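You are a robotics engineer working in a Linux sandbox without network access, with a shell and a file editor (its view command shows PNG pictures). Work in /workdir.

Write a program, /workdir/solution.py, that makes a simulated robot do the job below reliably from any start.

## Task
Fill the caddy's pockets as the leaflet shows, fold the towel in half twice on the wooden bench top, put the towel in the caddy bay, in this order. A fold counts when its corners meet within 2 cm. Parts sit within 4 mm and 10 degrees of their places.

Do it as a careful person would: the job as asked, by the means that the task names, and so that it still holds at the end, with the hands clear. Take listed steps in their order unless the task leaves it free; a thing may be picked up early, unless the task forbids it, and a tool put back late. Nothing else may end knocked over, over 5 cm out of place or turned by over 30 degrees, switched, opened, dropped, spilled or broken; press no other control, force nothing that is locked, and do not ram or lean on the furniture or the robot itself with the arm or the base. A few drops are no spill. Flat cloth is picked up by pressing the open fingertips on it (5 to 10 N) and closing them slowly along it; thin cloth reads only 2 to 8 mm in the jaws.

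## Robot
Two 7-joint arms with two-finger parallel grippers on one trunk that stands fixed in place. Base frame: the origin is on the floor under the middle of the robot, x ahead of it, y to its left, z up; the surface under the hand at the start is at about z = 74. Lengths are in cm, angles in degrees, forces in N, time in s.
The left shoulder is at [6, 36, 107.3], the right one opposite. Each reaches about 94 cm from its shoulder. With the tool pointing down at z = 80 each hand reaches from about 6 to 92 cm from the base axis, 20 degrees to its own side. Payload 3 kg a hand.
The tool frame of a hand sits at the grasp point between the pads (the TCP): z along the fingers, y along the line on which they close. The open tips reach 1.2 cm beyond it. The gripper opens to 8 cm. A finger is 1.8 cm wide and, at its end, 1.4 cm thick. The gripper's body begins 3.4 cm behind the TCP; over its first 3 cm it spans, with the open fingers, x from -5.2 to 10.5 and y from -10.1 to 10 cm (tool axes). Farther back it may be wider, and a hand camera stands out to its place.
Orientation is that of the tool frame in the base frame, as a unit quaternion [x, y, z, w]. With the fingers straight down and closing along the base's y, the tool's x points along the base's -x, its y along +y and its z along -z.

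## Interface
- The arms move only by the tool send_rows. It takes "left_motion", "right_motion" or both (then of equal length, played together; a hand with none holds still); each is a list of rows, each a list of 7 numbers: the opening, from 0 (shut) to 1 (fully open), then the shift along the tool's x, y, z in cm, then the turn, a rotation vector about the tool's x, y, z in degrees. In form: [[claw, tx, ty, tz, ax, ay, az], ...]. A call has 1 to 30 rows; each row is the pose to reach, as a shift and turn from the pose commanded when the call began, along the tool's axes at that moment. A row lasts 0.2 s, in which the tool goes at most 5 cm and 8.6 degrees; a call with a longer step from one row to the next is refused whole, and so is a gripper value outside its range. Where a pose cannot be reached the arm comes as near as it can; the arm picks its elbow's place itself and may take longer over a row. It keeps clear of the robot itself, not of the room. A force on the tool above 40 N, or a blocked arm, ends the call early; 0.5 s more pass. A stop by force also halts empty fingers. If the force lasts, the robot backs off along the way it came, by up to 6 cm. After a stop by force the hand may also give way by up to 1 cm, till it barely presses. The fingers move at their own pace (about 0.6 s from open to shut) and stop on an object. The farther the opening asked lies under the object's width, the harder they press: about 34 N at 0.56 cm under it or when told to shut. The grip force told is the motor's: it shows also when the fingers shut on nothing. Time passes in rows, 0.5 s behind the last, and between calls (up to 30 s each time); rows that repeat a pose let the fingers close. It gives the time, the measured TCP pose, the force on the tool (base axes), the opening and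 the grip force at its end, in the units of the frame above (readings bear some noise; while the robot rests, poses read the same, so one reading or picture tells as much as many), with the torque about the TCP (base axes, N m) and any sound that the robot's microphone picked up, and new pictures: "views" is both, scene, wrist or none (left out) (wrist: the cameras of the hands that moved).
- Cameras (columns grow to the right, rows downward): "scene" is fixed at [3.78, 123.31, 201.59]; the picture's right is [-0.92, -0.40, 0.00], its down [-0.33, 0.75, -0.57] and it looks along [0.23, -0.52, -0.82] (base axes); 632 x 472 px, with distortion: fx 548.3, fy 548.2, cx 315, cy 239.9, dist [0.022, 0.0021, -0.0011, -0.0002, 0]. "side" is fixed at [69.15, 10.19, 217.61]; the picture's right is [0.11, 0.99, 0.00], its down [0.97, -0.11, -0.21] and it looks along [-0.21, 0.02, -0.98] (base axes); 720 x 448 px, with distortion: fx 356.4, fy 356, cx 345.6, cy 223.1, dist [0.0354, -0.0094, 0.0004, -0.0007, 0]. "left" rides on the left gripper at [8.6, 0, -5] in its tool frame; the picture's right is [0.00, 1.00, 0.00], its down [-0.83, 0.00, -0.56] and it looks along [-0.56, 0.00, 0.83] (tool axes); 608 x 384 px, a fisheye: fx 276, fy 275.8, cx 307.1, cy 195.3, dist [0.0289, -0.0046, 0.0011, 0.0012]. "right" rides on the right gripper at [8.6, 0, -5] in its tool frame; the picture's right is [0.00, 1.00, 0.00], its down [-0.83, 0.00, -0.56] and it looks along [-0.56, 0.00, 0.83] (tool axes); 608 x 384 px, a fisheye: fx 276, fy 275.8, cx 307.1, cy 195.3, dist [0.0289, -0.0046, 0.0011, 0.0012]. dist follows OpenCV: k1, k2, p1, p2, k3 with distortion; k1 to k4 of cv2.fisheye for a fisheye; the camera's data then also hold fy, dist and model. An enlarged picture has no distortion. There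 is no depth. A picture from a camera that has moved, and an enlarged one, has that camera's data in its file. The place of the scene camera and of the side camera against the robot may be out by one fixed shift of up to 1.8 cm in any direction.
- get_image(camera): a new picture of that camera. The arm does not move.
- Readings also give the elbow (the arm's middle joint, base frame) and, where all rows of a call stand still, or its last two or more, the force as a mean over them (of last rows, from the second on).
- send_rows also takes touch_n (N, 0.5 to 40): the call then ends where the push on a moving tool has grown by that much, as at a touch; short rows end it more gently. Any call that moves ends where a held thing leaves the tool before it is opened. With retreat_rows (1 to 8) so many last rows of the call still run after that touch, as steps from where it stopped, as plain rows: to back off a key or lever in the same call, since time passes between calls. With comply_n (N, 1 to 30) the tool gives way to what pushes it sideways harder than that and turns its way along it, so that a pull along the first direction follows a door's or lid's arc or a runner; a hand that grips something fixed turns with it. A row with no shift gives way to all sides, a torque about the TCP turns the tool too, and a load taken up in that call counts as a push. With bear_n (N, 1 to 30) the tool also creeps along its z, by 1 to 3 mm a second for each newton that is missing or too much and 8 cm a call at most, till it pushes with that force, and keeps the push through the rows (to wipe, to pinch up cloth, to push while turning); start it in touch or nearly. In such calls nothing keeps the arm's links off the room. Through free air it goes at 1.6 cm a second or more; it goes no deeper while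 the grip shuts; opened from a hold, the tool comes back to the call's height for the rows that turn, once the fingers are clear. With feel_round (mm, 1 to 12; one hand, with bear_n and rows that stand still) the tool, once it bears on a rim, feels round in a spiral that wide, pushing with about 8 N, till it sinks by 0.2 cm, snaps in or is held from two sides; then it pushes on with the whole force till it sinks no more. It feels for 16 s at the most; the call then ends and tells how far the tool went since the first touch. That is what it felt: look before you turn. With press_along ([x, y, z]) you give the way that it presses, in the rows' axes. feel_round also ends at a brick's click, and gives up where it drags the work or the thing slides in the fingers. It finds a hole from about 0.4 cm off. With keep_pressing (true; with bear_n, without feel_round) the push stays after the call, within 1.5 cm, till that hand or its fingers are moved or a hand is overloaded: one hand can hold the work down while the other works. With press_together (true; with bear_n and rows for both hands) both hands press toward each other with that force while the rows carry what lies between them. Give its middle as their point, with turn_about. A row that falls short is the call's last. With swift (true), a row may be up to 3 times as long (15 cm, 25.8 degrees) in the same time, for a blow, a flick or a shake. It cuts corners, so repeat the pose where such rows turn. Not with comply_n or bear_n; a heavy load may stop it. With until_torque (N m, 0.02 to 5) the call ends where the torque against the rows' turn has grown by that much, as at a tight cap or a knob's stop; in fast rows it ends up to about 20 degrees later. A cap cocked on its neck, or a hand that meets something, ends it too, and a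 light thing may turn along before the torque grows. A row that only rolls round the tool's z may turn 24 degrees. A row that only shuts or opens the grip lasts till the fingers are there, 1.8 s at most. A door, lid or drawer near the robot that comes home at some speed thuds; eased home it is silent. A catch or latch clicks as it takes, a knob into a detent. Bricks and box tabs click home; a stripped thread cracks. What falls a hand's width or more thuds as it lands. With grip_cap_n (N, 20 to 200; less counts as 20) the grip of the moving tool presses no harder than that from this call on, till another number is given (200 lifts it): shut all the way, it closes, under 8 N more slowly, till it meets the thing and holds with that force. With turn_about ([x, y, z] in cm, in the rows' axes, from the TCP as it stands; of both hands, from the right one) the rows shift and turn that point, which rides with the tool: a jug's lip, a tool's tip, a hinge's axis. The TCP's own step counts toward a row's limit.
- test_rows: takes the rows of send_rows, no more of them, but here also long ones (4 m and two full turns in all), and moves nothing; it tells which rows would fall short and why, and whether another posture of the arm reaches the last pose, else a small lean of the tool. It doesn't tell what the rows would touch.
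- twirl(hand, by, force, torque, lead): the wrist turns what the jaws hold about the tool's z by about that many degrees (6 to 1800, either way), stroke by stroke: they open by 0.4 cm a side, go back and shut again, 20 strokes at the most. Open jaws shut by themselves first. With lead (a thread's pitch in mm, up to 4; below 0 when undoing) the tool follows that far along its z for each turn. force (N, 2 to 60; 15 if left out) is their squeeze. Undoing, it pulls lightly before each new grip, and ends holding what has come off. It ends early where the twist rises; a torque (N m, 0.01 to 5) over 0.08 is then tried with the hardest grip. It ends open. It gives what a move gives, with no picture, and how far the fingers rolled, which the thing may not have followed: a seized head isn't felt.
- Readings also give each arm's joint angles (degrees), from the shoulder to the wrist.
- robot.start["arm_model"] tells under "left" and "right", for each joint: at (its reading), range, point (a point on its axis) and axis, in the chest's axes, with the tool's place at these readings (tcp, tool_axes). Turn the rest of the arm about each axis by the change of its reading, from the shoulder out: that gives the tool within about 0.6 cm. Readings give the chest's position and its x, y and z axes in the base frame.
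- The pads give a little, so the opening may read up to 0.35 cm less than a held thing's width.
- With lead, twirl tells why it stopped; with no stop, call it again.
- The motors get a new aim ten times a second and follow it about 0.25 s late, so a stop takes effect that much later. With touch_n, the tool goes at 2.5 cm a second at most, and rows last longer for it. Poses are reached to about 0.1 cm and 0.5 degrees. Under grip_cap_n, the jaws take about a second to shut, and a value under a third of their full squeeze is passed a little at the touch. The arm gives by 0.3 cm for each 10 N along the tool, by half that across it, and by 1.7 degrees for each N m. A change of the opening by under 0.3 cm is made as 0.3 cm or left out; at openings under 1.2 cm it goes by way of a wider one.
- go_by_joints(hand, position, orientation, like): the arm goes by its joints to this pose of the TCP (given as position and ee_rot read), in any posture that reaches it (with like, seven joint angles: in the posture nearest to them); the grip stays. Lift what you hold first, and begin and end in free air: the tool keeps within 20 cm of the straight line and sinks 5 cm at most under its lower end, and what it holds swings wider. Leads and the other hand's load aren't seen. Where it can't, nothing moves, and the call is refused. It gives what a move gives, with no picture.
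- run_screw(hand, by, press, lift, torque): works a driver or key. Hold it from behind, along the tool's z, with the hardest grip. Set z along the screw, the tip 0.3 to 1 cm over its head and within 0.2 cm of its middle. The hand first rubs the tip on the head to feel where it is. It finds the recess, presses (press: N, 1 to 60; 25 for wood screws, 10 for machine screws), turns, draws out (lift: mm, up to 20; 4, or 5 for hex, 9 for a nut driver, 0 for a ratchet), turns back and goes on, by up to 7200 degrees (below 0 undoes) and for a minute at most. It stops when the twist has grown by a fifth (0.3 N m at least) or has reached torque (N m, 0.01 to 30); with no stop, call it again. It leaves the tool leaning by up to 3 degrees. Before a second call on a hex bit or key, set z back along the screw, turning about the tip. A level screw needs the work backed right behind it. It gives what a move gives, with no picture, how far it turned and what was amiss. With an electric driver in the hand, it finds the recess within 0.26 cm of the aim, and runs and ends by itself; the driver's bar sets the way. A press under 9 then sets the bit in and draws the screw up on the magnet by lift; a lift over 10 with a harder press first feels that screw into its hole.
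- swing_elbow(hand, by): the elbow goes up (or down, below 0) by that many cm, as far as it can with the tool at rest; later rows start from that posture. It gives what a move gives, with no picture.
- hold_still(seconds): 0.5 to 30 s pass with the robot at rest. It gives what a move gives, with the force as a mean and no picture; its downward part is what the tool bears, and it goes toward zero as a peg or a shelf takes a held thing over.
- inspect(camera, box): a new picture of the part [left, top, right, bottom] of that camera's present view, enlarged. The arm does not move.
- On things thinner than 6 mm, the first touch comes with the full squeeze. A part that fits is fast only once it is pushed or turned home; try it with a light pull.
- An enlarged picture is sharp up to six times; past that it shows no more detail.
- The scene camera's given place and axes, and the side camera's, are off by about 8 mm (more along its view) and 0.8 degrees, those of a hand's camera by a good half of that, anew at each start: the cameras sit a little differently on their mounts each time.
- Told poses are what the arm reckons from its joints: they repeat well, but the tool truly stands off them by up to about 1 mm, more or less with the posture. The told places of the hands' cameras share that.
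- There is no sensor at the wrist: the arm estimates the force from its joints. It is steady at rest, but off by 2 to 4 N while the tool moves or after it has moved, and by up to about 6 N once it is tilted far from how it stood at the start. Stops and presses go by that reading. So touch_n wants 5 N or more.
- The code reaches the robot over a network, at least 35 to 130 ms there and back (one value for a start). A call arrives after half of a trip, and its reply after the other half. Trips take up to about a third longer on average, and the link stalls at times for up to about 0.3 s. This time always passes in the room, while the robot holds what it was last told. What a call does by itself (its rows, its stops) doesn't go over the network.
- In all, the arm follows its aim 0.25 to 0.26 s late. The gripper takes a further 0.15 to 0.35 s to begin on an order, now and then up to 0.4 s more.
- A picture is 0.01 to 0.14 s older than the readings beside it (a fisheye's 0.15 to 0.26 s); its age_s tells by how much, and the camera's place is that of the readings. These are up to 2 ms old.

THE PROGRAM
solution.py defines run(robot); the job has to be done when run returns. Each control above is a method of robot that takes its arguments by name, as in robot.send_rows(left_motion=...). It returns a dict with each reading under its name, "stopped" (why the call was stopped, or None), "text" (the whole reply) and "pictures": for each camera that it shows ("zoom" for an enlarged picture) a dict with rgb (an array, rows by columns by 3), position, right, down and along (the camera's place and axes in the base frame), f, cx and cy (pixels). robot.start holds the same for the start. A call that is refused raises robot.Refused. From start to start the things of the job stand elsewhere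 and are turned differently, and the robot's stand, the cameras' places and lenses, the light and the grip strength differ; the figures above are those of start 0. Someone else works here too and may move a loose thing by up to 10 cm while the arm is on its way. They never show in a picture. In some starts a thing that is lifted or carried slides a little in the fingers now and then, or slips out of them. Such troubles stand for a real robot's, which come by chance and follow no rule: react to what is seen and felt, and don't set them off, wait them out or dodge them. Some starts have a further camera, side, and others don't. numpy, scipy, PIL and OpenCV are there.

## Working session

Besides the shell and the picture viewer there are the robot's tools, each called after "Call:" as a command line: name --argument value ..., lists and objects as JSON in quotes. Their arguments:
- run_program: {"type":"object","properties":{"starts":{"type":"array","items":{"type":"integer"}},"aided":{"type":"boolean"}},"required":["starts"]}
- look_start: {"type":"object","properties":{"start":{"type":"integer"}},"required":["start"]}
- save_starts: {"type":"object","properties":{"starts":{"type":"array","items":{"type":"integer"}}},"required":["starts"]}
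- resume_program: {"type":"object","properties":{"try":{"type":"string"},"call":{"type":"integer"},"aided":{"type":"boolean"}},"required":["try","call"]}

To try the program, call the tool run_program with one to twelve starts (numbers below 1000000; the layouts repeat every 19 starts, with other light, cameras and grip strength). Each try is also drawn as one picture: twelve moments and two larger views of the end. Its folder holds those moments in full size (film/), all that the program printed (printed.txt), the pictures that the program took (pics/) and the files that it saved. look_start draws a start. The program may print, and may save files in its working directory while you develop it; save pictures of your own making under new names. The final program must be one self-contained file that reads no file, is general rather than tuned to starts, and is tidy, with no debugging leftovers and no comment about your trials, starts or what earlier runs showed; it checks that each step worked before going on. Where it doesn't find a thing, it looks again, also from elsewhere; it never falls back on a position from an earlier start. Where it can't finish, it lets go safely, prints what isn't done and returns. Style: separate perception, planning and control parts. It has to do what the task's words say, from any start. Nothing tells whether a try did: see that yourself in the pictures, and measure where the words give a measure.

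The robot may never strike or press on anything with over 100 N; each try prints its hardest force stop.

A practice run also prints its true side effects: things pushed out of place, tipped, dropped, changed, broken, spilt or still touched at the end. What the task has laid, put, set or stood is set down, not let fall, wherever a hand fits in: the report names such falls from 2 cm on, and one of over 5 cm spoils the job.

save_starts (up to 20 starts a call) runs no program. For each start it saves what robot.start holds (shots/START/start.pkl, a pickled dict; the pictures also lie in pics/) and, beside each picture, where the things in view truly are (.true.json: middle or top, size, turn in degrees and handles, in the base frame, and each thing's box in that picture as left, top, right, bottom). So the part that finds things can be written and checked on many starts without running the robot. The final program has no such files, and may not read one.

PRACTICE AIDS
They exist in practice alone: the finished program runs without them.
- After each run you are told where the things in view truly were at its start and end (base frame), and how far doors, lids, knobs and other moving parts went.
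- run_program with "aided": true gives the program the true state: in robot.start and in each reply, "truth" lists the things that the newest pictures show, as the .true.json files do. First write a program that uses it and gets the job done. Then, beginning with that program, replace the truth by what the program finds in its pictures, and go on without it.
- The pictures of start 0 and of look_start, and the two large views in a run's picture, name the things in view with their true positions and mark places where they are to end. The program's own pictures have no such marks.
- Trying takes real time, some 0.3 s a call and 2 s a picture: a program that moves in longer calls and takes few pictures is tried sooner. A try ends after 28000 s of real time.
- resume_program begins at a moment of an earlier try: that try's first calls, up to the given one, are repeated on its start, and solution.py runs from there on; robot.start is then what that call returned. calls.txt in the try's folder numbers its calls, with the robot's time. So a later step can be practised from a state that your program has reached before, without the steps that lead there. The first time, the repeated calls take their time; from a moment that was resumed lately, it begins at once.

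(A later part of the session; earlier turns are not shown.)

Call:
run_program --starts '[57,58,65,66,74,59,60,61,62,67,68,72]' --aided true

```text
start 57: the program ran to its end; ended at 302 s after 180 calls; force stops 1, the hardest at 40 N; side effects: shop towel is still touched; picture: runs/096_start57/film.png
truly, at the start (base frame, cm): spare servo middle [42.7, -13.2, 77.2], turned -90.0 degrees; grease pot middle [53.1, -10.1, 77.6], turned -118.0 degrees; fuse case middle [38.1, -13.2, 77.3], turned -90.0 degrees; spare motor middle [47.7, -13.2, 78.5], turned -90.0 degrees; purple cell middle [62.9, -11.0, 78.6], turned -90.0 degrees; purple cell middle [62.9, -15.4, 78.6], turned -90.0 degrees; battery pack middle [54.4, -23.1, 75.0], turned -175.0 degrees; towel middle [50.5, 39.5, 76.1], its own corners [[55.9, 37.6, 74.1], [53.2, 50.4, 75.6], [51.2, 48.2, 74.1], [39.9, 30.4, 74.1]], 25% lying open; wooden bench top top [67.5, 37.0, 74.0], turned 90.0 degrees; caddy bay top [50.5, 13.0, 74.6], turned -90.0 degrees; spares board middle [50.5, -13.2, 75.2], turned -90.0 degrees; pit caddy middle [50.5, 9.0, 75.5], turned -90.0 degrees; pit kit leaflet middle [80.0, 23.4, 87.3], turned -94.0 degrees; green fuse middle [73.9, -50.7, 76.7], turned -90.0 degrees; team t-shirt middle [78.5, 60.8, 76.6], its own corners (two of the hem, then the upper outer ends) [[84.0, 63.1, 74.6], [81.4, 58.5, 74.2], [77.6, 64.2, 74.1], [78.6, 46.2, 74.7]], the middle of its top edge [74.5, 57.0, 74.2], 20% lying open; cube relay middle [62.7, -51.1, 76.9], turned -90.0 degrees
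truly, at the end (base frame, cm): spare servo middle [42.7, -13.2, 77.2], turned -90.0 degrees; grease pot middle [53.1, -10.1, 77.6], turned -118.0 degrees; fuse case middle [38.1, -13.2, 77.3], turned -90.0 degrees; spare motor middle [47.7, -13.2, 78.5], turned -90.0 degrees; purple cell middle [62.9, -11.0, 78.6], turned -90.0 degrees; purple cell middle [62.9, -15.4, 78.6], turned -90.0 degrees; battery pack middle [54.4, -23.1, 75.0], turned -175.0 degrees; towel middle [54.0, 36.7, 75.0], its own corners [[57.0, 13.6, 80.8], [40.2, 28.6, 75.2], [60.5, 60.6, 74.4], [40.6, 45.7, 74.1]], 56% lying open; wooden bench top top [67.5, 37.0, 74.0], turned 90.0 degrees; caddy bay top [50.5, 13.0, 74.6], turned -90.0 degrees; pit caddy middle [50.5, 9.0, 75.5], turned -90.0 degrees; team t-shirt middle [78.5, 60.8, 76.6], its own corners (two of the hem, then the upper outer ends) [[84.0, 63.1, 74.6], [81.4, 58.5, 74.2], [77.6, 64.2, 74.1], [78.6, 46.2, 74.7]], the middle of its top edge [74.5, 57.0, 74.2], 20% lying open; folded team t-shirt middle [48.9, 77.7, 77.1], turned -89.0 degrees; folded team t-shirt middle [49.8, 78.2, 75.0], turned -91.0 degrees; pit kit leaflet middle [80.0, 23.4, 87.3], turned -94.0 degrees; spares board middle [50.5, -13.2, 75.2], turned -90.0 degrees

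start 58: the program ran to its end; ended at 316 s after 212 calls; force stops 0; side effects: none; picture: runs/096_start58/film.png
truly, at the start (base frame, cm): spare servo middle [42.7, -13.2, 77.2], turned -90.0 degrees; grease pot middle [53.1, -13.2, 77.6], turned -90.0 degrees; fuse case middle [33.2, -6.3, 75.1], turned 42.0 degrees; spare motor middle [47.6, -10.3, 78.5], turned -105.0 degrees; purple cell middle [62.9, -11.0, 78.6], turned -90.0 degrees; purple cell middle [62.9, -15.4, 78.6], turned -90.0 degrees; battery pack middle [58.0, -13.2, 78.7], turned -90.0 degrees; towel middle [54.8, 45.4, 75.9], its own corners [[59.0, 45.1, 74.1], [61.9, 56.2, 74.1], [54.7, 58.2, 74.1], [41.8, 39.1, 74.1]], 31% lying open; wooden bench top top [67.5, 37.0, 74.0], turned 90.0 degrees; caddy bay top [50.5, 13.0, 74.6], turned -90.0 degrees; spares board middle [50.5, -13.2, 75.2], turned -90.0 degrees; pit caddy middle [50.5, 9.0, 75.5], turned -90.0 degrees; pit kit leaflet middle [79.9, 22.0, 87.3], turned -86.0 degrees
truly, at the end (base frame, cm): spare servo middle [42.7, -13.2, 77.2], turned -90.0 degrees; grease pot middle [53.1, -13.2, 77.6], turned -90.0 degrees; fuse case middle [33.2, -6.3, 75.1], turned 42.0 degrees; spare motor middle [47.6, -10.3, 78.5], turned -105.0 degrees; purple cell middle [62.9, -11.0, 78.6], turned -90.0 degrees; purple cell middle [62.9, -15.4, 78.6], turned -90.0 degrees; battery pack middle [58.0, -13.2, 78.7], turned -90.0 degrees; towel middle [47.2, 42.2, 75.5], its own corners [[51.8, 62.6, 74.1], [45.0, 47.7, 74.1], [44.8, 32.3, 74.1], [51.0, 36.4, 74.4]], 32% lying open; wooden bench top top [67.5, 37.0, 74.0], turned 90.0 degrees; caddy bay top [50.5, 13.0, 74.6], turned -90.0 degrees; folded team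 t-shirt middle [48.9, 77.7, 77.1], turned -89.0 degrees; folded team t-shirt middle [49.8, 78.2, 75.0], turned -91.0 degrees; spares board middle [50.5, -13.2, 75.2], turned -90.0 degrees; team t-shirt middle [78.5, 60.8, 76.6], its own corners (two of the hem, then the upper outer ends) [[84.0, 63.1, 74.6], [81.4, 58.5, 74.2], [77.6, 64.2, 74.1], [78.6, 46.2, 74.7]], the middle of its top edge [74.5, 57.0, 74.2], 20% lying open; pit caddy middle [50.5, 9.0, 75.5], turned -90.0 degrees; processor module middle [57.1, -52.8, 76.4], turned -90.0 degrees

start 65: the program ran to its end; ended at 197 s after 103 calls; force stops 1, the hardest at 40 N; side effects: none; picture: runs/096_start65/film.png
truly, at the start (base frame, cm): spare servo middle [42.7, -23.2, 77.2], turned -90.0 degrees; grease pot middle [53.1, -23.2, 77.6], turned -90.0 degrees; fuse case middle [38.1, -23.2, 77.3], turned -90.0 degrees; spare motor middle [47.7, -23.2, 78.5], turned -90.0 degrees; purple cell middle [62.9, -21.0, 78.6], turned -90.0 degrees; purple cell middle [53.6, -19.1, 78.6], turned 79.0 degrees; battery pack middle [59.0, -27.6, 78.7], turned 101.0 degrees; towel middle [52.0, 27.7, 76.4], its own corners [[56.3, 28.8, 74.1], [54.0, 37.5, 77.1], [54.2, 24.8, 80.7], [42.1, 21.7, 74.1]], 24% lying open; wooden bench top top [67.5, 27.0, 74.0], turned 90.0 degrees; caddy bay top [50.5, 2.9, 74.6], turned -90.0 degrees; spares board middle [50.5, -23.2, 75.2], turned -90.0 degrees; pit caddy middle [50.5, -1.0, 75.5], turned -90.0 degrees; pit kit leaflet middle [79.2, 14.2, 87.3], turned -90.0 degrees; team t-shirt middle [78.5, 50.8, 76.6], its own corners (two of the hem, then the upper outer ends) [[84.0, 53.1, 74.6], [81.4, 48.4, 74.2], [77.6, 54.2, 74.1],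 [78.7, 36.2, 74.7]], the middle of its top edge [74.5, 47.0, 74.2], 20% lying open
truly, at the end (base frame, cm): spare servo middle [42.7, -23.2, 77.2], turned -90.0 degrees; grease pot middle [53.1, -23.2, 77.6], turned -90.0 degrees; fuse case middle [38.1, -23.2, 77.3], turned -90.0 degrees; spare motor middle [47.7, -23.2, 78.5], turned -90.0 degrees; purple cell middle [62.9, -21.0, 78.6], turned -90.0 degrees; purple cell middle [53.6, -19.1, 78.6], turned 79.0 degrees; battery pack middle [59.0, -27.6, 78.7], turned 101.0 degrees; towel middle [49.2, 36.7, 74.2], its own corners [[36.0, 56.8, 74.1], [60.6, 53.3, 76.0], [62.2, 16.7, 74.1], [35.8, 17.3, 74.1]], 96% lying open; wooden bench top top [67.5, 27.0, 74.0], turned 90.0 degrees; caddy bay top [50.5, 2.9, 74.6], turned -90.0 degrees; spares board middle [50.5, -23.2, 75.2], turned -90.0 degrees; folded team t-shirt middle [49.0, 67.7, 77.1], turned -89.0 degrees; pit caddy middle [50.5, -1.0, 75.5], turned -90.0 degrees; folded team t-shirt middle [49.8, 68.2, 75.0], turned -91.0 degrees; processor module middle [57.1, -62.8, 76.4], turned -90.0 degrees; cube relay middle [62.7, -61.2, 76.9], turned -90.0 degrees

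start 66: the program ran to its end; ended at 381 s after 225 calls; force stops 0; side effects: none; picture: runs/096_start66/film.png
truly, at the start (base frame, cm): spare servo middle [42.7, -3.2, 77.2], turned -90.0 degrees; grease pot middle [53.1, -3.2, 77.6], turned -90.0 degrees; fuse case middle [38.1, -3.2, 77.3], turned -90.0 degrees; spare motor middle [47.7, -3.2, 78.5], turned -90.0 degrees; purple cell middle [54.4, 3.9, 77.5], turned 73.0 degrees; purple cell middle [49.1, -11.2, 75.0], turned -1.0 degrees; battery pack middle [68.1, -12.8, 75.0], turned -156.0 degrees; towel middle [52.3, 48.5, 76.1], its own corners [[57.5, 46.5, 74.1], [57.4, 59.9, 77.2], [48.6, 55.7, 74.1], [42.9, 38.4, 74.1]], 27% lying open; wooden bench top top [67.5, 47.0, 74.0], turned 90.0 degrees; caddy bay top [50.5, 23.0, 74.6], turned -90.0 degrees; spares board middle [50.5, -3.2, 75.2], turned -90.0 degrees; pit caddy middle [50.5, 19.0, 75.5], turned -90.0 degrees; pit kit leaflet middle [79.4, 30.6, 87.3], turned -93.0 degrees
truly, at the end (base frame, cm): spare servo middle [42.7, -3.2, 77.2], turned -90.0 degrees; grease pot middle [53.1, -3.2, 77.6], turned -90.0 degrees; fuse case middle [38.1, -3.2, 77.3], turned -90.0 degrees; spare motor middle [47.7, -3.2, 78.5], turned -90.0 degrees; purple cell middle [54.4, 3.9, 77.5], turned 73.0 degrees; purple cell middle [49.1, -11.2, 75.0], turned -1.0 degrees; battery pack middle [68.1, -12.8, 75.0], turned -156.0 degrees; towel middle [44.8, 44.0, 76.6], its own corners [[51.0, 37.4, 74.1], [47.8, 35.4, 74.1], [38.0, 42.6, 74.1], [49.3, 50.0, 74.1]], 17% lying open; wooden bench top top [67.5, 47.0, 74.0], turned 90.0 degrees; caddy bay top [50.5, 23.0, 74.6], turned -90.0 degrees; folded team t-shirt middle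 [49.0, 87.7, 77.1], turned -89.0 degrees; folded team t-shirt middle [49.8, 88.2, 75.0], turned -91.0 degrees; spares board middle [50.5, -3.2, 75.2], turned -90.0 degrees; pit caddy middle [50.5, 19.0, 75.5], turned -90.0 degrees; processor module middle [57.1, -42.8, 76.4], turned -90.0 degrees; cube relay middle [62.7, -41.2, 76.9], turned -90.0 degrees

start 74: the program ran to its end; ended at 265 s after 148 calls; force stops 0; side effects: none; picture: runs/096_start74/film.png
truly, at the start (base frame, cm): spare servo middle [42.7, -13.2, 77.2], turned -90.0 degrees; grease pot middle [53.1, -13.2, 77.6], turned -90.0 degrees; fuse case middle [36.0, -10.1, 77.3], turned -146.0 degrees; spare motor middle [52.4, -23.8, 75.8], turned 178.0 degrees; purple cell middle [47.0, -12.0, 78.6], turned -175.0 degrees; purple cell middle [47.9, -21.5, 75.1], turned 1.0 degrees; battery pack middle [58.0, -13.2, 78.7], turned -90.0 degrees; towel middle [46.0, 39.6, 76.1], its own corners [[50.2, 39.3, 74.1], [50.5, 51.5, 74.1], [50.0, 38.8, 79.5], [38.3, 29.1, 74.1]], 26% lying open; wooden bench top top [67.5, 37.0, 74.0], turned 90.0 degrees; caddy bay top [50.5, 13.0, 74.6], turned -90.0 degrees; spares board middle [50.5, -13.2, 75.2], turned -90.0 degrees; pit caddy middle [50.5, 9.0, 75.5], turned -90.0 degrees; pit kit leaflet middle [78.4, 23.4, 87.3], turned -90.0 degrees; team t-shirt middle [78.5, 60.8, 76.6], its own corners (two of the hem, then the upper outer ends) [[84.0, 63.1, 74.6], [81.4, 58.5, 74.2], [77.6, 64.2, 74.1], [78.6, 46.2, 74.7]], the middle of its top edge [74.5, 57.0, 74.2], 20% lying open
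truly, at the end (base frame, cm): spare servo middle [42.7, -13.2, 77.2], turned -90.0 degrees; grease pot middle [53.1, -13.2, 77.6], turned -90.0 degrees; fuse case middle [36.0, -10.1, 77.3], turned -146.0 degrees; spare motor middle [52.4, -23.8, 75.8], turned 178.0 degrees; purple cell middle [47.0, -12.0, 78.6], turned -175.0 degrees; purple cell middle [47.9, -21.5, 75.1], turned 1.0 degrees; battery pack middle [58.0, -13.2, 78.7], turned -90.0 degrees; towel middle [50.0, 45.7, 74.2], its own corners [[56.5, 64.7, 77.3], [35.8, 64.0, 74.1], [40.4, 24.5, 74.1], [59.9, 27.8, 74.5]], 82% lying open; wooden bench top top [67.5, 37.0, 74.0], turned 90.0 degrees; caddy bay top [50.5, 13.0, 74.6], turned -90.0 degrees; spares board middle [50.5, -13.2, 75.2], turned -90.0 degrees; folded team t-shirt middle [48.9, 77.7, 77.1], turned -89.0 degrees; pit caddy middle [50.5, 9.0, 75.5], turned -90.0 degrees; folded team t-shirt middle [49.8, 78.2, 75.0], turned -91.0 degrees; processor module middle [57.1, -52.8, 76.4], turned -90.0 degrees; cube relay middle [62.7, -51.1, 76.9], turned -90.0 degrees

start 59: the program ran to its end; ended at 354 s after 205 calls; force stops 0; side effects: shop towel is still touched; picture: runs/096_start59/film.png
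truly, at the start (base frame, cm): spare servo middle [44.0, -21.7, 75.0], turned -19.0 degrees; grease pot middle [56.8, -9.5, 77.6], turned 35.0 degrees; fuse case middle [36.4, -13.7, 77.3], turned 28.0 degrees; spare motor middle [47.7, -13.2, 78.5], turned -90.0 degrees; purple cell middle [62.9, -11.0, 78.6], turned -90.0 degrees; purple cell middle [62.9, -15.4, 78.6], turned -90.0 degrees; battery pack middle [54.8, -17.6, 78.7], turned -174.0 degrees; towel middle [52.2, 44.3, 75.9], its own corners [[57.2, 44.0, 74.1], [56.6, 54.1, 74.1], [54.0, 54.0, 74.1], [40.0, 39.6, 74.1]], 32% lying open; wooden bench top top [67.5, 37.0, 74.0], turned 90.0 degrees; caddy bay top [50.5, 13.0, 74.6], turned -90.0 degrees; spares board middle [50.5, -13.2, 75.2], turned -90.0 degrees; pit caddy middle [50.5, 9.0, 75.5], turned -90.0 degrees; pit kit leaflet middle [79.1, 20.9, 87.3], turned -94.0 degrees; cube relay middle [62.7, -51.1, 76.9], turned -90.0 degrees
truly, at the end (base frame, cm): spare servo middle [44.0, -21.7, 75.0], turned -19.0 degrees; grease pot middle [56.8, -9.5, 77.6], turned 35.0 degrees; fuse case middle [36.4, -13.7, 77.3], turned 28.0 degrees; spare motor middle [47.7, -13.2, 78.5], turned -90.0 degrees; purple cell middle [62.9, -11.0, 78.6], turned -90.0 degrees; purple cell middle [62.9, -15.4, 78.6], turned -90.0 degrees; battery pack middle [54.8, -17.6, 78.7], turned -174.0 degrees; towel middle [53.6, 37.3, 75.0], its own corners [[59.1, 60.9, 76.8], [40.4, 46.7, 74.1], [57.8, 15.0, 80.3], [41.9, 26.3, 74.9]], 51% lying open; wooden bench top top [67.5, 37.0, 74.0], turned 90.0 degrees; caddy bay top [50.5, 13.0, 74.6], turned -90.0 degrees; pit caddy middle [50.5, 9.0, 75.5], turned -90.0 degrees; team t-shirt middle [78.5, 60.8,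 76.6], its own corners (two of the hem, then the upper outer ends) [[84.0, 63.1, 74.6], [81.4, 58.5, 74.2], [77.6, 64.2, 74.1], [78.6, 46.2, 74.7]], the middle of its top edge [74.5, 57.0, 74.2], 20% lying open; pit kit leaflet middle [79.1, 20.9, 87.3], turned -94.0 degrees; folded team t-shirt middle [48.9, 77.7, 77.1], turned -89.0 degrees; folded team t-shirt middle [49.8, 78.2, 75.0], turned -91.0 degrees; spares board middle [50.5, -13.2, 75.2], turned -90.0 degrees

start 60: the program ran to its end; ended at 292 s after 162 calls; force stops 1, the hardest at 40 N; side effects: shop towel is still touched; picture: runs/096_start60/film.png
truly, at the start (base frame, cm): spare servo middle [46.2, -16.8, 77.2], turned 16.0 degrees; grease pot middle [52.4, -15.8, 77.6], turned 5.0 degrees; fuse case middle [35.1, -20.6, 75.1], turned 160.0 degrees; spare motor middle [48.2, -9.2, 78.5], turned 167.0 degrees; purple cell middle [54.4, -11.2, 78.6], turned -104.0 degrees; purple cell middle [69.5, -16.7, 75.0], turned -93.0 degrees; battery pack middle [57.9, -12.9, 78.7], turned -92.0 degrees; towel middle [52.5, 35.1, 76.1], its own corners [[56.4, 35.0, 74.1], [60.5, 42.7, 76.9], [53.2, 43.9, 74.1], [42.4, 27.0, 74.1]], 24% lying open; wooden bench top top [67.5, 37.0, 74.0], turned 90.0 degrees; caddy bay top [50.5, 12.9, 74.6], turned -90.0 degrees; spares board middle [50.4, -12.6, 75.2], turned -92.0 degrees; pit kit leaflet middle [80.2, 21.5, 87.3], turned -85.0 degrees; pit caddy middle [50.5, 9.0, 75.5], turned -90.0 degrees; cube relay middle [62.7, -51.2, 76.9], turned -90.0 degrees; processor module middle [57.1, -52.8, 76.4], turned -90.0 degrees; driver module middle [68.3, -51.4, 76.6], turned -90.0 degrees
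truly, at the end (base frame, cm): spare servo middle [46.2, -16.8, 77.2], turned 16.0 degrees; grease pot middle [52.4, -15.8, 77.6], turned 5.0 degrees; fuse case middle [35.1, -20.6, 75.1], turned 160.0 degrees; spare motor middle [48.2, -9.2, 78.5], turned 167.0 degrees; purple cell middle [54.4, -11.2, 78.6], turned -104.0 degrees; purple cell middle [69.5, -16.7, 75.0], turned -93.0 degrees; battery pack middle [57.9, -12.9, 78.7], turned -92.0 degrees; towel middle [53.3, 37.7, 75.2], its own corners [[39.9, 47.3, 74.1], [59.1, 61.1, 75.6], [39.0, 28.3, 74.1], [57.9, 14.9, 79.5]], 56% lying open; wooden bench top top [67.5, 37.0, 74.0], turned 90.0 degrees; caddy bay top [50.5, 12.9, 74.6], turned -90.0 degrees; pit caddy middle [50.5, 9.0, 75.5], turned -90.0 degrees; team t-shirt middle [78.5, 60.8, 76.6], its own corners (two of the hem, then the upper outer ends) [[84.0, 63.1, 74.6], [81.4, 58.4, 74.2], [77.6, 64.2, 74.1], [78.7, 46.2, 74.7]], the middle of its top edge [74.5, 57.0, 74.2], 20% lying open; folded team t-shirt middle [49.0, 77.7, 77.1], turned -89.0 degrees; pit kit leaflet middle [80.2, 21.5, 87.3], turned -85.0 degrees; folded team t-shirt middle [49.8, 78.2, 75.0], turned -91.0 degrees; spares board middle [50.4, -12.6, 75.2], turned -92.0 degrees

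start 61: the program ran to its end; ended at 245 s after 128 calls; force stops 0; side effects: none; picture: runs/096_start61/film.png
truly, at the start (base frame, cm): spare servo middle [42.7, -13.2, 77.2], turned -90.0 degrees; grease pot middle [53.5, -16.1, 77.6], turned -141.0 degrees; fuse case middle [36.0, -17.2, 77.3], turned 131.0 degrees; spare motor middle [47.7, -13.2, 78.5], turned -90.0 degrees; purple cell middle [47.2, -21.6, 75.0], turned -176.0 degrees; purple cell middle [69.8, -12.9, 75.1], turned -91.0 degrees; battery pack middle [58.9, -16.4, 78.7], turned 81.0 degrees; towel middle [50.9, 35.7, 75.7], its own corners [[56.0, 35.6, 74.1], [56.3, 45.2, 77.2], [48.8, 45.8, 74.1], [41.6, 23.5, 74.1]], 30% lying open; wooden bench top top [67.5, 37.0, 74.0], turned 90.0 degrees; caddy bay top [50.5, 12.9, 74.6], turned -90.0 degrees; spares board middle [50.5, -13.2, 75.2], turned -90.0 degrees; pit caddy middle [50.5, 9.0, 75.5], turned -90.0 degrees; pit kit leaflet middle [80.3, 20.8, 87.3], turned -99.0 degrees; cube relay middle [62.7, -51.2, 76.9], turned -90.0 degrees; driver module middle [68.3, -51.4, 76.6], turned -90.0 degrees; green fuse middle [73.9, -50.8, 76.7], turned -90.0 degrees
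truly, at the end (base frame, cm): spare servo middle [42.7, -13.2, 77.2], turned -90.0 degrees; grease pot middle [53.5, -16.1, 77.6], turned -141.0 degrees; fuse case middle [36.0, -17.2, 77.3], turned 131.0 degrees; spare motor middle [47.7, -13.2, 78.5], turned -90.0 degrees; purple cell middle [47.2, -21.6, 75.0], turned -176.0 degrees; purple cell middle [69.8, -12.9, 75.1], turned -91.0 degrees; battery pack middle [58.9, -16.4, 78.7], turned 81.0 degrees; towel middle [50.0, 43.7, 74.3], its own corners [[36.9, 62.6, 74.1], [63.6, 61.3, 74.9], [61.6, 29.1, 76.7], [39.1, 23.8, 75.2]], 90% lying open; wooden bench top top [67.5, 37.0, 74.0], turned 90.0 degrees; caddy bay top [50.5, 12.9, 74.6], turned -90.0 degrees; spares board middle [50.5, -13.2, 75.2], turned -90.0 degrees; folded team t-shirt middle [47.1, 78.3, 77.1], turned -98.0 degrees; pit caddy middle [50.5, 9.0, 75.5], turned -90.0 degrees; folded team t-shirt middle [48.1, 77.9, 75.0], turned -101.0 degrees; team t-shirt middle [78.5, 60.8, 76.6], its own corners (two of the hem, then the upper outer ends) [[84.0, 63.1, 74.6], [81.4, 58.4, 74.2], [77.6, 64.2, 74.1], [78.7, 46.2, 74.7]], the middle of its top edge [74.5, 57.0, 74.2], 20% lying open

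start 62: the program ran to its end; ended at 227 s after 122 calls; force stops 0; side effects: none; picture: runs/096_start62/film.png
truly, at the start (base frame, cm): spare servo middle [42.7, -13.2, 77.2], turned -90.0 degrees; grease pot middle [38.2, -9.7, 77.6], turned 153.0 degrees; fuse case middle [37.9, -19.7, 76.8], turned 127.0 degrees; spare motor middle [48.9, -12.0, 78.5], turned 73.0 degrees; purple cell middle [62.9, -11.0, 78.6], turned -90.0 degrees; purple cell middle [62.9, -15.4, 78.6], turned -90.0 degrees; battery pack middle [58.0, -13.2, 78.7], turned -90.0 degrees; towel middle [49.2, 39.3, 76.3], its own corners [[54.3, 40.2, 74.1], [52.4, 51.7, 75.2], [55.0, 40.7, 78.5], [40.0, 29.4, 74.1]], 24% lying open; wooden bench top top [67.5, 37.0, 74.0], turned 90.0 degrees; caddy bay top [50.5, 13.0, 74.6], turned -90.0 degrees; spares board middle [50.5, -13.2, 75.2], turned -90.0 degrees; pit caddy middle [50.5, 9.0, 75.5], turned -90.0 degrees; pit kit leaflet middle [82.2, 23.5, 87.3], turned -85.0 degrees
truly, at the end (base frame, cm): spare servo middle [42.7, -13.2, 77.2], turned -90.0 degrees; grease pot middle [38.2, -9.7, 77.6], turned 153.0 degrees; fuse case middle [37.9, -19.7, 76.8], turned 127.0 degrees; spare motor middle [48.9, -12.0, 78.5], turned 73.0 degrees; purple cell middle [62.9, -11.0, 78.6], turned -90.0 degrees; purple cell middle [62.9, -15.4, 78.6], turned -90.0 degrees; battery pack middle [58.0, -13.2, 78.7], turned -90.0 degrees; towel middle [47.6, 46.7, 74.1], its own corners [[62.0, 65.2, 74.1], [34.2, 66.9, 74.1], [33.6, 27.0, 74.1], [61.3, 26.9, 74.1]], 100% lying open; wooden bench top top [67.5, 37.0, 74.0], turned 90.0 degrees; caddy bay top [50.5, 13.0, 74.6], turned -90.0 degrees; spares board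 middle [50.5, -13.2, 75.2], turned -90.0 degrees; folded team t-shirt middle [48.9, 77.7, 77.1], turned -89.0 degrees; pit caddy middle [50.5, 9.0, 75.5], turned -90.0 degrees; folded team t-shirt middle [49.8, 78.2, 75.0], turned -91.0 degrees; processor module middle [57.1, -52.8, 76.4], turned -90.0 degrees; cube relay middle [62.7, -51.1, 76.9], turned -90.0 degrees

start 67: the program ran to its end; ended at 374 s after 204 calls; force stops 0; side effects: shop towel is still touched; picture: runs/096_start67/film.png
truly, at the start (base frame, cm): spare servo middle [43.5, -20.9, 75.0], turned 11.0 degrees; grease pot middle [55.8, -21.7, 75.6], turned -1.0 degrees; fuse case middle [36.2, -15.5, 77.3], turned 76.0 degrees; spare motor middle [47.7, -13.2, 78.5], turned -90.0 degrees; purple cell middle [51.6, -6.1, 77.5], turned -112.0 degrees; purple cell middle [62.9, -15.4, 78.6], turned -90.0 degrees; battery pack middle [58.0, -13.2, 78.7], turned -90.0 degrees; towel middle [47.7, 41.5, 76.1], its own corners [[51.8, 41.7, 74.1], [51.8, 52.9, 74.1], [53.7, 45.0, 77.9], [45.4, 34.4, 75.9]], 24% lying open; wooden bench top top [67.5, 37.0, 74.0], turned 90.0 degrees; caddy bay top [50.5, 13.0, 74.6], turned -90.0 degrees; spares board middle [50.5, -13.2, 75.2], turned -90.0 degrees; pit caddy middle [50.5, 9.1, 75.5], turned -90.0 degrees; team t-shirt middle [78.5, 60.8, 76.6], its own corners (two of the hem, then the upper outer ends) [[84.0, 63.1, 74.6], [81.4, 58.5, 74.2], [77.6, 64.2, 74.1], [78.6, 46.2, 74.7]], the middle of its top edge [74.5, 57.0, 74.2], 20% lying open; pit kit leaflet middle [83.1, 22.3, 87.3], turned -98.0 degrees; cube relay middle [62.7, -51.1, 76.9], turned -90.0 degrees; folded team t-shirt middle [48.9, 77.7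, 77.1], turned -89.0 degrees
truly, at the end (base frame, cm): spare servo middle [43.5, -20.9, 75.0], turned 11.0 degrees; grease pot middle [55.8, -21.7, 75.6], turned -1.0 degrees; fuse case middle [36.2, -15.5, 77.3], turned 76.0 degrees; spare motor middle [47.7, -13.2, 78.5], turned -90.0 degrees; purple cell middle [51.6, -6.1, 77.5], turned -112.0 degrees; purple cell middle [62.9, -15.4, 78.6], turned -90.0 degrees; battery pack middle [58.0, -13.2, 78.7], turned -90.0 degrees; towel middle [52.9, 38.9, 74.9], its own corners [[57.9, 15.0, 79.2], [38.8, 30.0, 75.3], [58.7, 63.0, 74.4], [41.2, 48.8, 76.1]], 58% lying open; wooden bench top top [67.5, 37.0, 74.0], turned 90.0 degrees; caddy bay top [50.5, 13.0, 74.6], turned -90.0 degrees; pit caddy middle [50.5, 9.1, 75.5], turned -90.0 degrees; team t-shirt middle [78.5, 60.8, 76.6], its own corners (two of the hem, then the upper outer ends) [[84.0, 63.1, 74.6], [81.4, 58.5, 74.2], [77.6, 64.2, 74.1], [78.6, 46.2, 74.7]], the middle of its top edge [74.5, 57.0, 74.2], 20% lying open; folded team t-shirt middle [48.9, 77.7, 77.1], turned -89.0 degrees; folded team t-shirt middle [49.8, 78.2, 75.0], turned -91.0 degrees; pit kit leaflet middle [83.1, 22.3, 87.3], turned -98.0 degrees; spares board middle [50.5, -13.2, 75.2], turned -90.0 degrees

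start 68: the program ran to its end; ended at 308 s after 182 calls; force stops 0; side effects: shop towel is still touched; picture: runs/096_start68/film.png
truly, at the start (base frame, cm): spare servo middle [42.5, -15.3, 77.2], turned -111.0 degrees; grease pot middle [53.1, -13.2, 77.6], turned -90.0 degrees; fuse case middle [36.4, -11.2, 77.3], turned 123.0 degrees; spare motor middle [49.6, -23.7, 75.8], turned 175.0 degrees; purple cell middle [62.9, -11.0, 78.6], turned -90.0 degrees; purple cell middle [48.1, -9.1, 78.6], turned -145.0 degrees; battery pack middle [58.0, -13.2, 78.7], turned -90.0 degrees; towel middle [52.4, 38.2, 76.0], its own corners [[57.0, 38.3, 74.1], [63.3, 45.2, 76.3], [51.5, 47.0, 76.0], [42.3, 31.0, 74.1]], 28% lying open; wooden bench top top [67.5, 37.0, 74.0], turned 90.0 degrees; caddy bay top [50.5, 12.9, 74.6], turned -90.0 degrees; spares board middle [50.5, -13.2, 75.2], turned -90.0 degrees; pit caddy middle [50.5, 9.0, 75.5], turned -90.0 degrees; pit kit leaflet middle [79.0, 23.9, 87.3], turned -86.0 degrees
truly, at the end (base frame, cm): spare servo middle [42.5, -15.3, 77.2], turned -111.0 degrees; grease pot middle [53.1, -13.2, 77.6], turned -90.0 degrees; fuse case middle [36.4, -11.2, 77.3], turned 123.0 degrees; spare motor middle [49.6, -23.7, 75.8], turned 175.0 degrees; purple cell middle [62.9, -11.0, 78.6], turned -90.0 degrees; purple cell middle [48.1, -9.1, 78.6], turned -145.0 degrees; battery pack middle [58.0, -13.2, 78.7], turned -90.0 degrees; towel middle [53.7, 37.9, 75.0], its own corners [[58.1, 14.4, 77.1], [50.1, 30.1, 74.1], [59.3, 61.8, 75.6], [37.7, 45.7, 74.1]], 56% lying open; wooden bench top top [67.5, 37.0, 74.0], turned 90.0 degrees; caddy bay top [50.5, 12.9, 74.6], turned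 -90.0 degrees; pit caddy middle [50.5, 9.0, 75.5], turned -90.0 degrees; team t-shirt middle [78.5, 60.8, 76.6], its own corners (two of the hem, then the upper outer ends) [[84.0, 63.1, 74.6], [81.4, 58.4, 74.2], [77.6, 64.2, 74.1], [78.7, 46.2, 74.7]], the middle of its top edge [74.5, 57.0, 74.2], 20% lying open; folded team t-shirt middle [49.0, 77.7, 77.1], turned -89.0 degrees; pit kit leaflet middle [79.0, 23.9, 87.3], turned -86.0 degrees; folded team t-shirt middle [49.8, 78.2, 75.0], turned -91.0 degrees; spares board middle [50.5, -13.2, 75.2], turned -90.0 degrees

start 72: the program ran to its end; ended at 313 s after 200 calls; force stops 1, the hardest at 40 N; side effects: none; picture: runs/096_start72/film.png
truly, at the start (base frame, cm): spare servo middle [42.0, -15.2, 77.2], turned 78.0 degrees; grease pot middle [53.1, -13.2, 77.6], turned -90.0 degrees; fuse case middle [35.4, -19.8, 76.8], turned -119.0 degrees; spare motor middle [47.7, -13.2, 78.5], turned -90.0 degrees; purple cell middle [37.4, -9.1, 78.6], turned -129.0 degrees; purple cell middle [62.9, -15.4, 78.6], turned -90.0 degrees; battery pack middle [58.0, -13.2, 78.7], turned -90.0 degrees; towel middle [54.5, 44.0, 76.0], its own corners [[58.8, 43.9, 74.1], [58.8, 53.7, 77.3], [55.2, 56.3, 74.1], [43.0, 34.8, 74.1]], 31% lying open; wooden bench top top [67.5, 37.0, 74.0], turned 90.0 degrees; caddy bay top [50.5, 12.9, 74.6], turned -90.0 degrees; spares board middle [50.5, -13.2, 75.2], turned -90.0 degrees; pit caddy middle [50.5, 9.0, 75.5], turned -90.0 degrees; pit kit leaflet middle [83.6, 21.5, 87.3], turned -94.0 degrees; team t-shirt middle [78.5, 60.8, 76.6], its own corners (two of the hem, then the upper outer ends) [[84.0, 63.1, 74.6], [81.4, 58.4,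 74.2], [77.6, 64.2, 74.1], [78.7, 46.2, 74.7]], the middle of its top edge [74.5, 57.0, 74.2], 20% lying open
truly, at the end (base frame, cm): spare servo middle [42.0, -15.2, 77.2], turned 78.0 degrees; grease pot middle [53.1, -13.2, 77.6], turned -90.0 degrees; fuse case middle [35.4, -19.8, 76.8], turned -119.0 degrees; spare motor middle [47.7, -13.2, 78.5], turned -90.0 degrees; purple cell middle [37.4, -9.1, 78.6], turned -129.0 degrees; purple cell middle [62.9, -15.4, 78.6], turned -90.0 degrees; battery pack middle [58.0, -13.2, 78.7], turned -90.0 degrees; towel middle [49.4, 49.5, 75.7], its own corners [[52.8, 60.4, 74.1], [40.6, 39.4, 74.2], [48.1, 37.2, 74.1], [49.0, 52.9, 74.8]], 24% lying open; wooden bench top top [67.5, 37.0, 74.0], turned 90.0 degrees; caddy bay top [50.5, 13.0, 74.6], turned -90.0 degrees; folded team t-shirt middle [49.0, 77.7, 77.1], turned -89.0 degrees; folded team t-shirt middle [49.8, 78.2, 75.0], turned -91.0 degrees; team t-shirt middle [78.5, 60.8, 76.6], its own corners (two of the hem, then the upper outer ends) [[84.0, 63.1, 74.6], [81.4, 58.4, 74.2], [77.6, 64.2, 74.1], [78.7, 46.2, 74.7]], the middle of its top edge [74.5, 57.0, 74.2], 20% lying open; spares board middle [50.5, -13.2, 75.2], turned -90.0 degrees; pit caddy middle [50.5, 9.0, 75.5], turned -90.0 degrees; processor module middle [57.1, -52.8, 76.4], turned -90.0 degrees
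```

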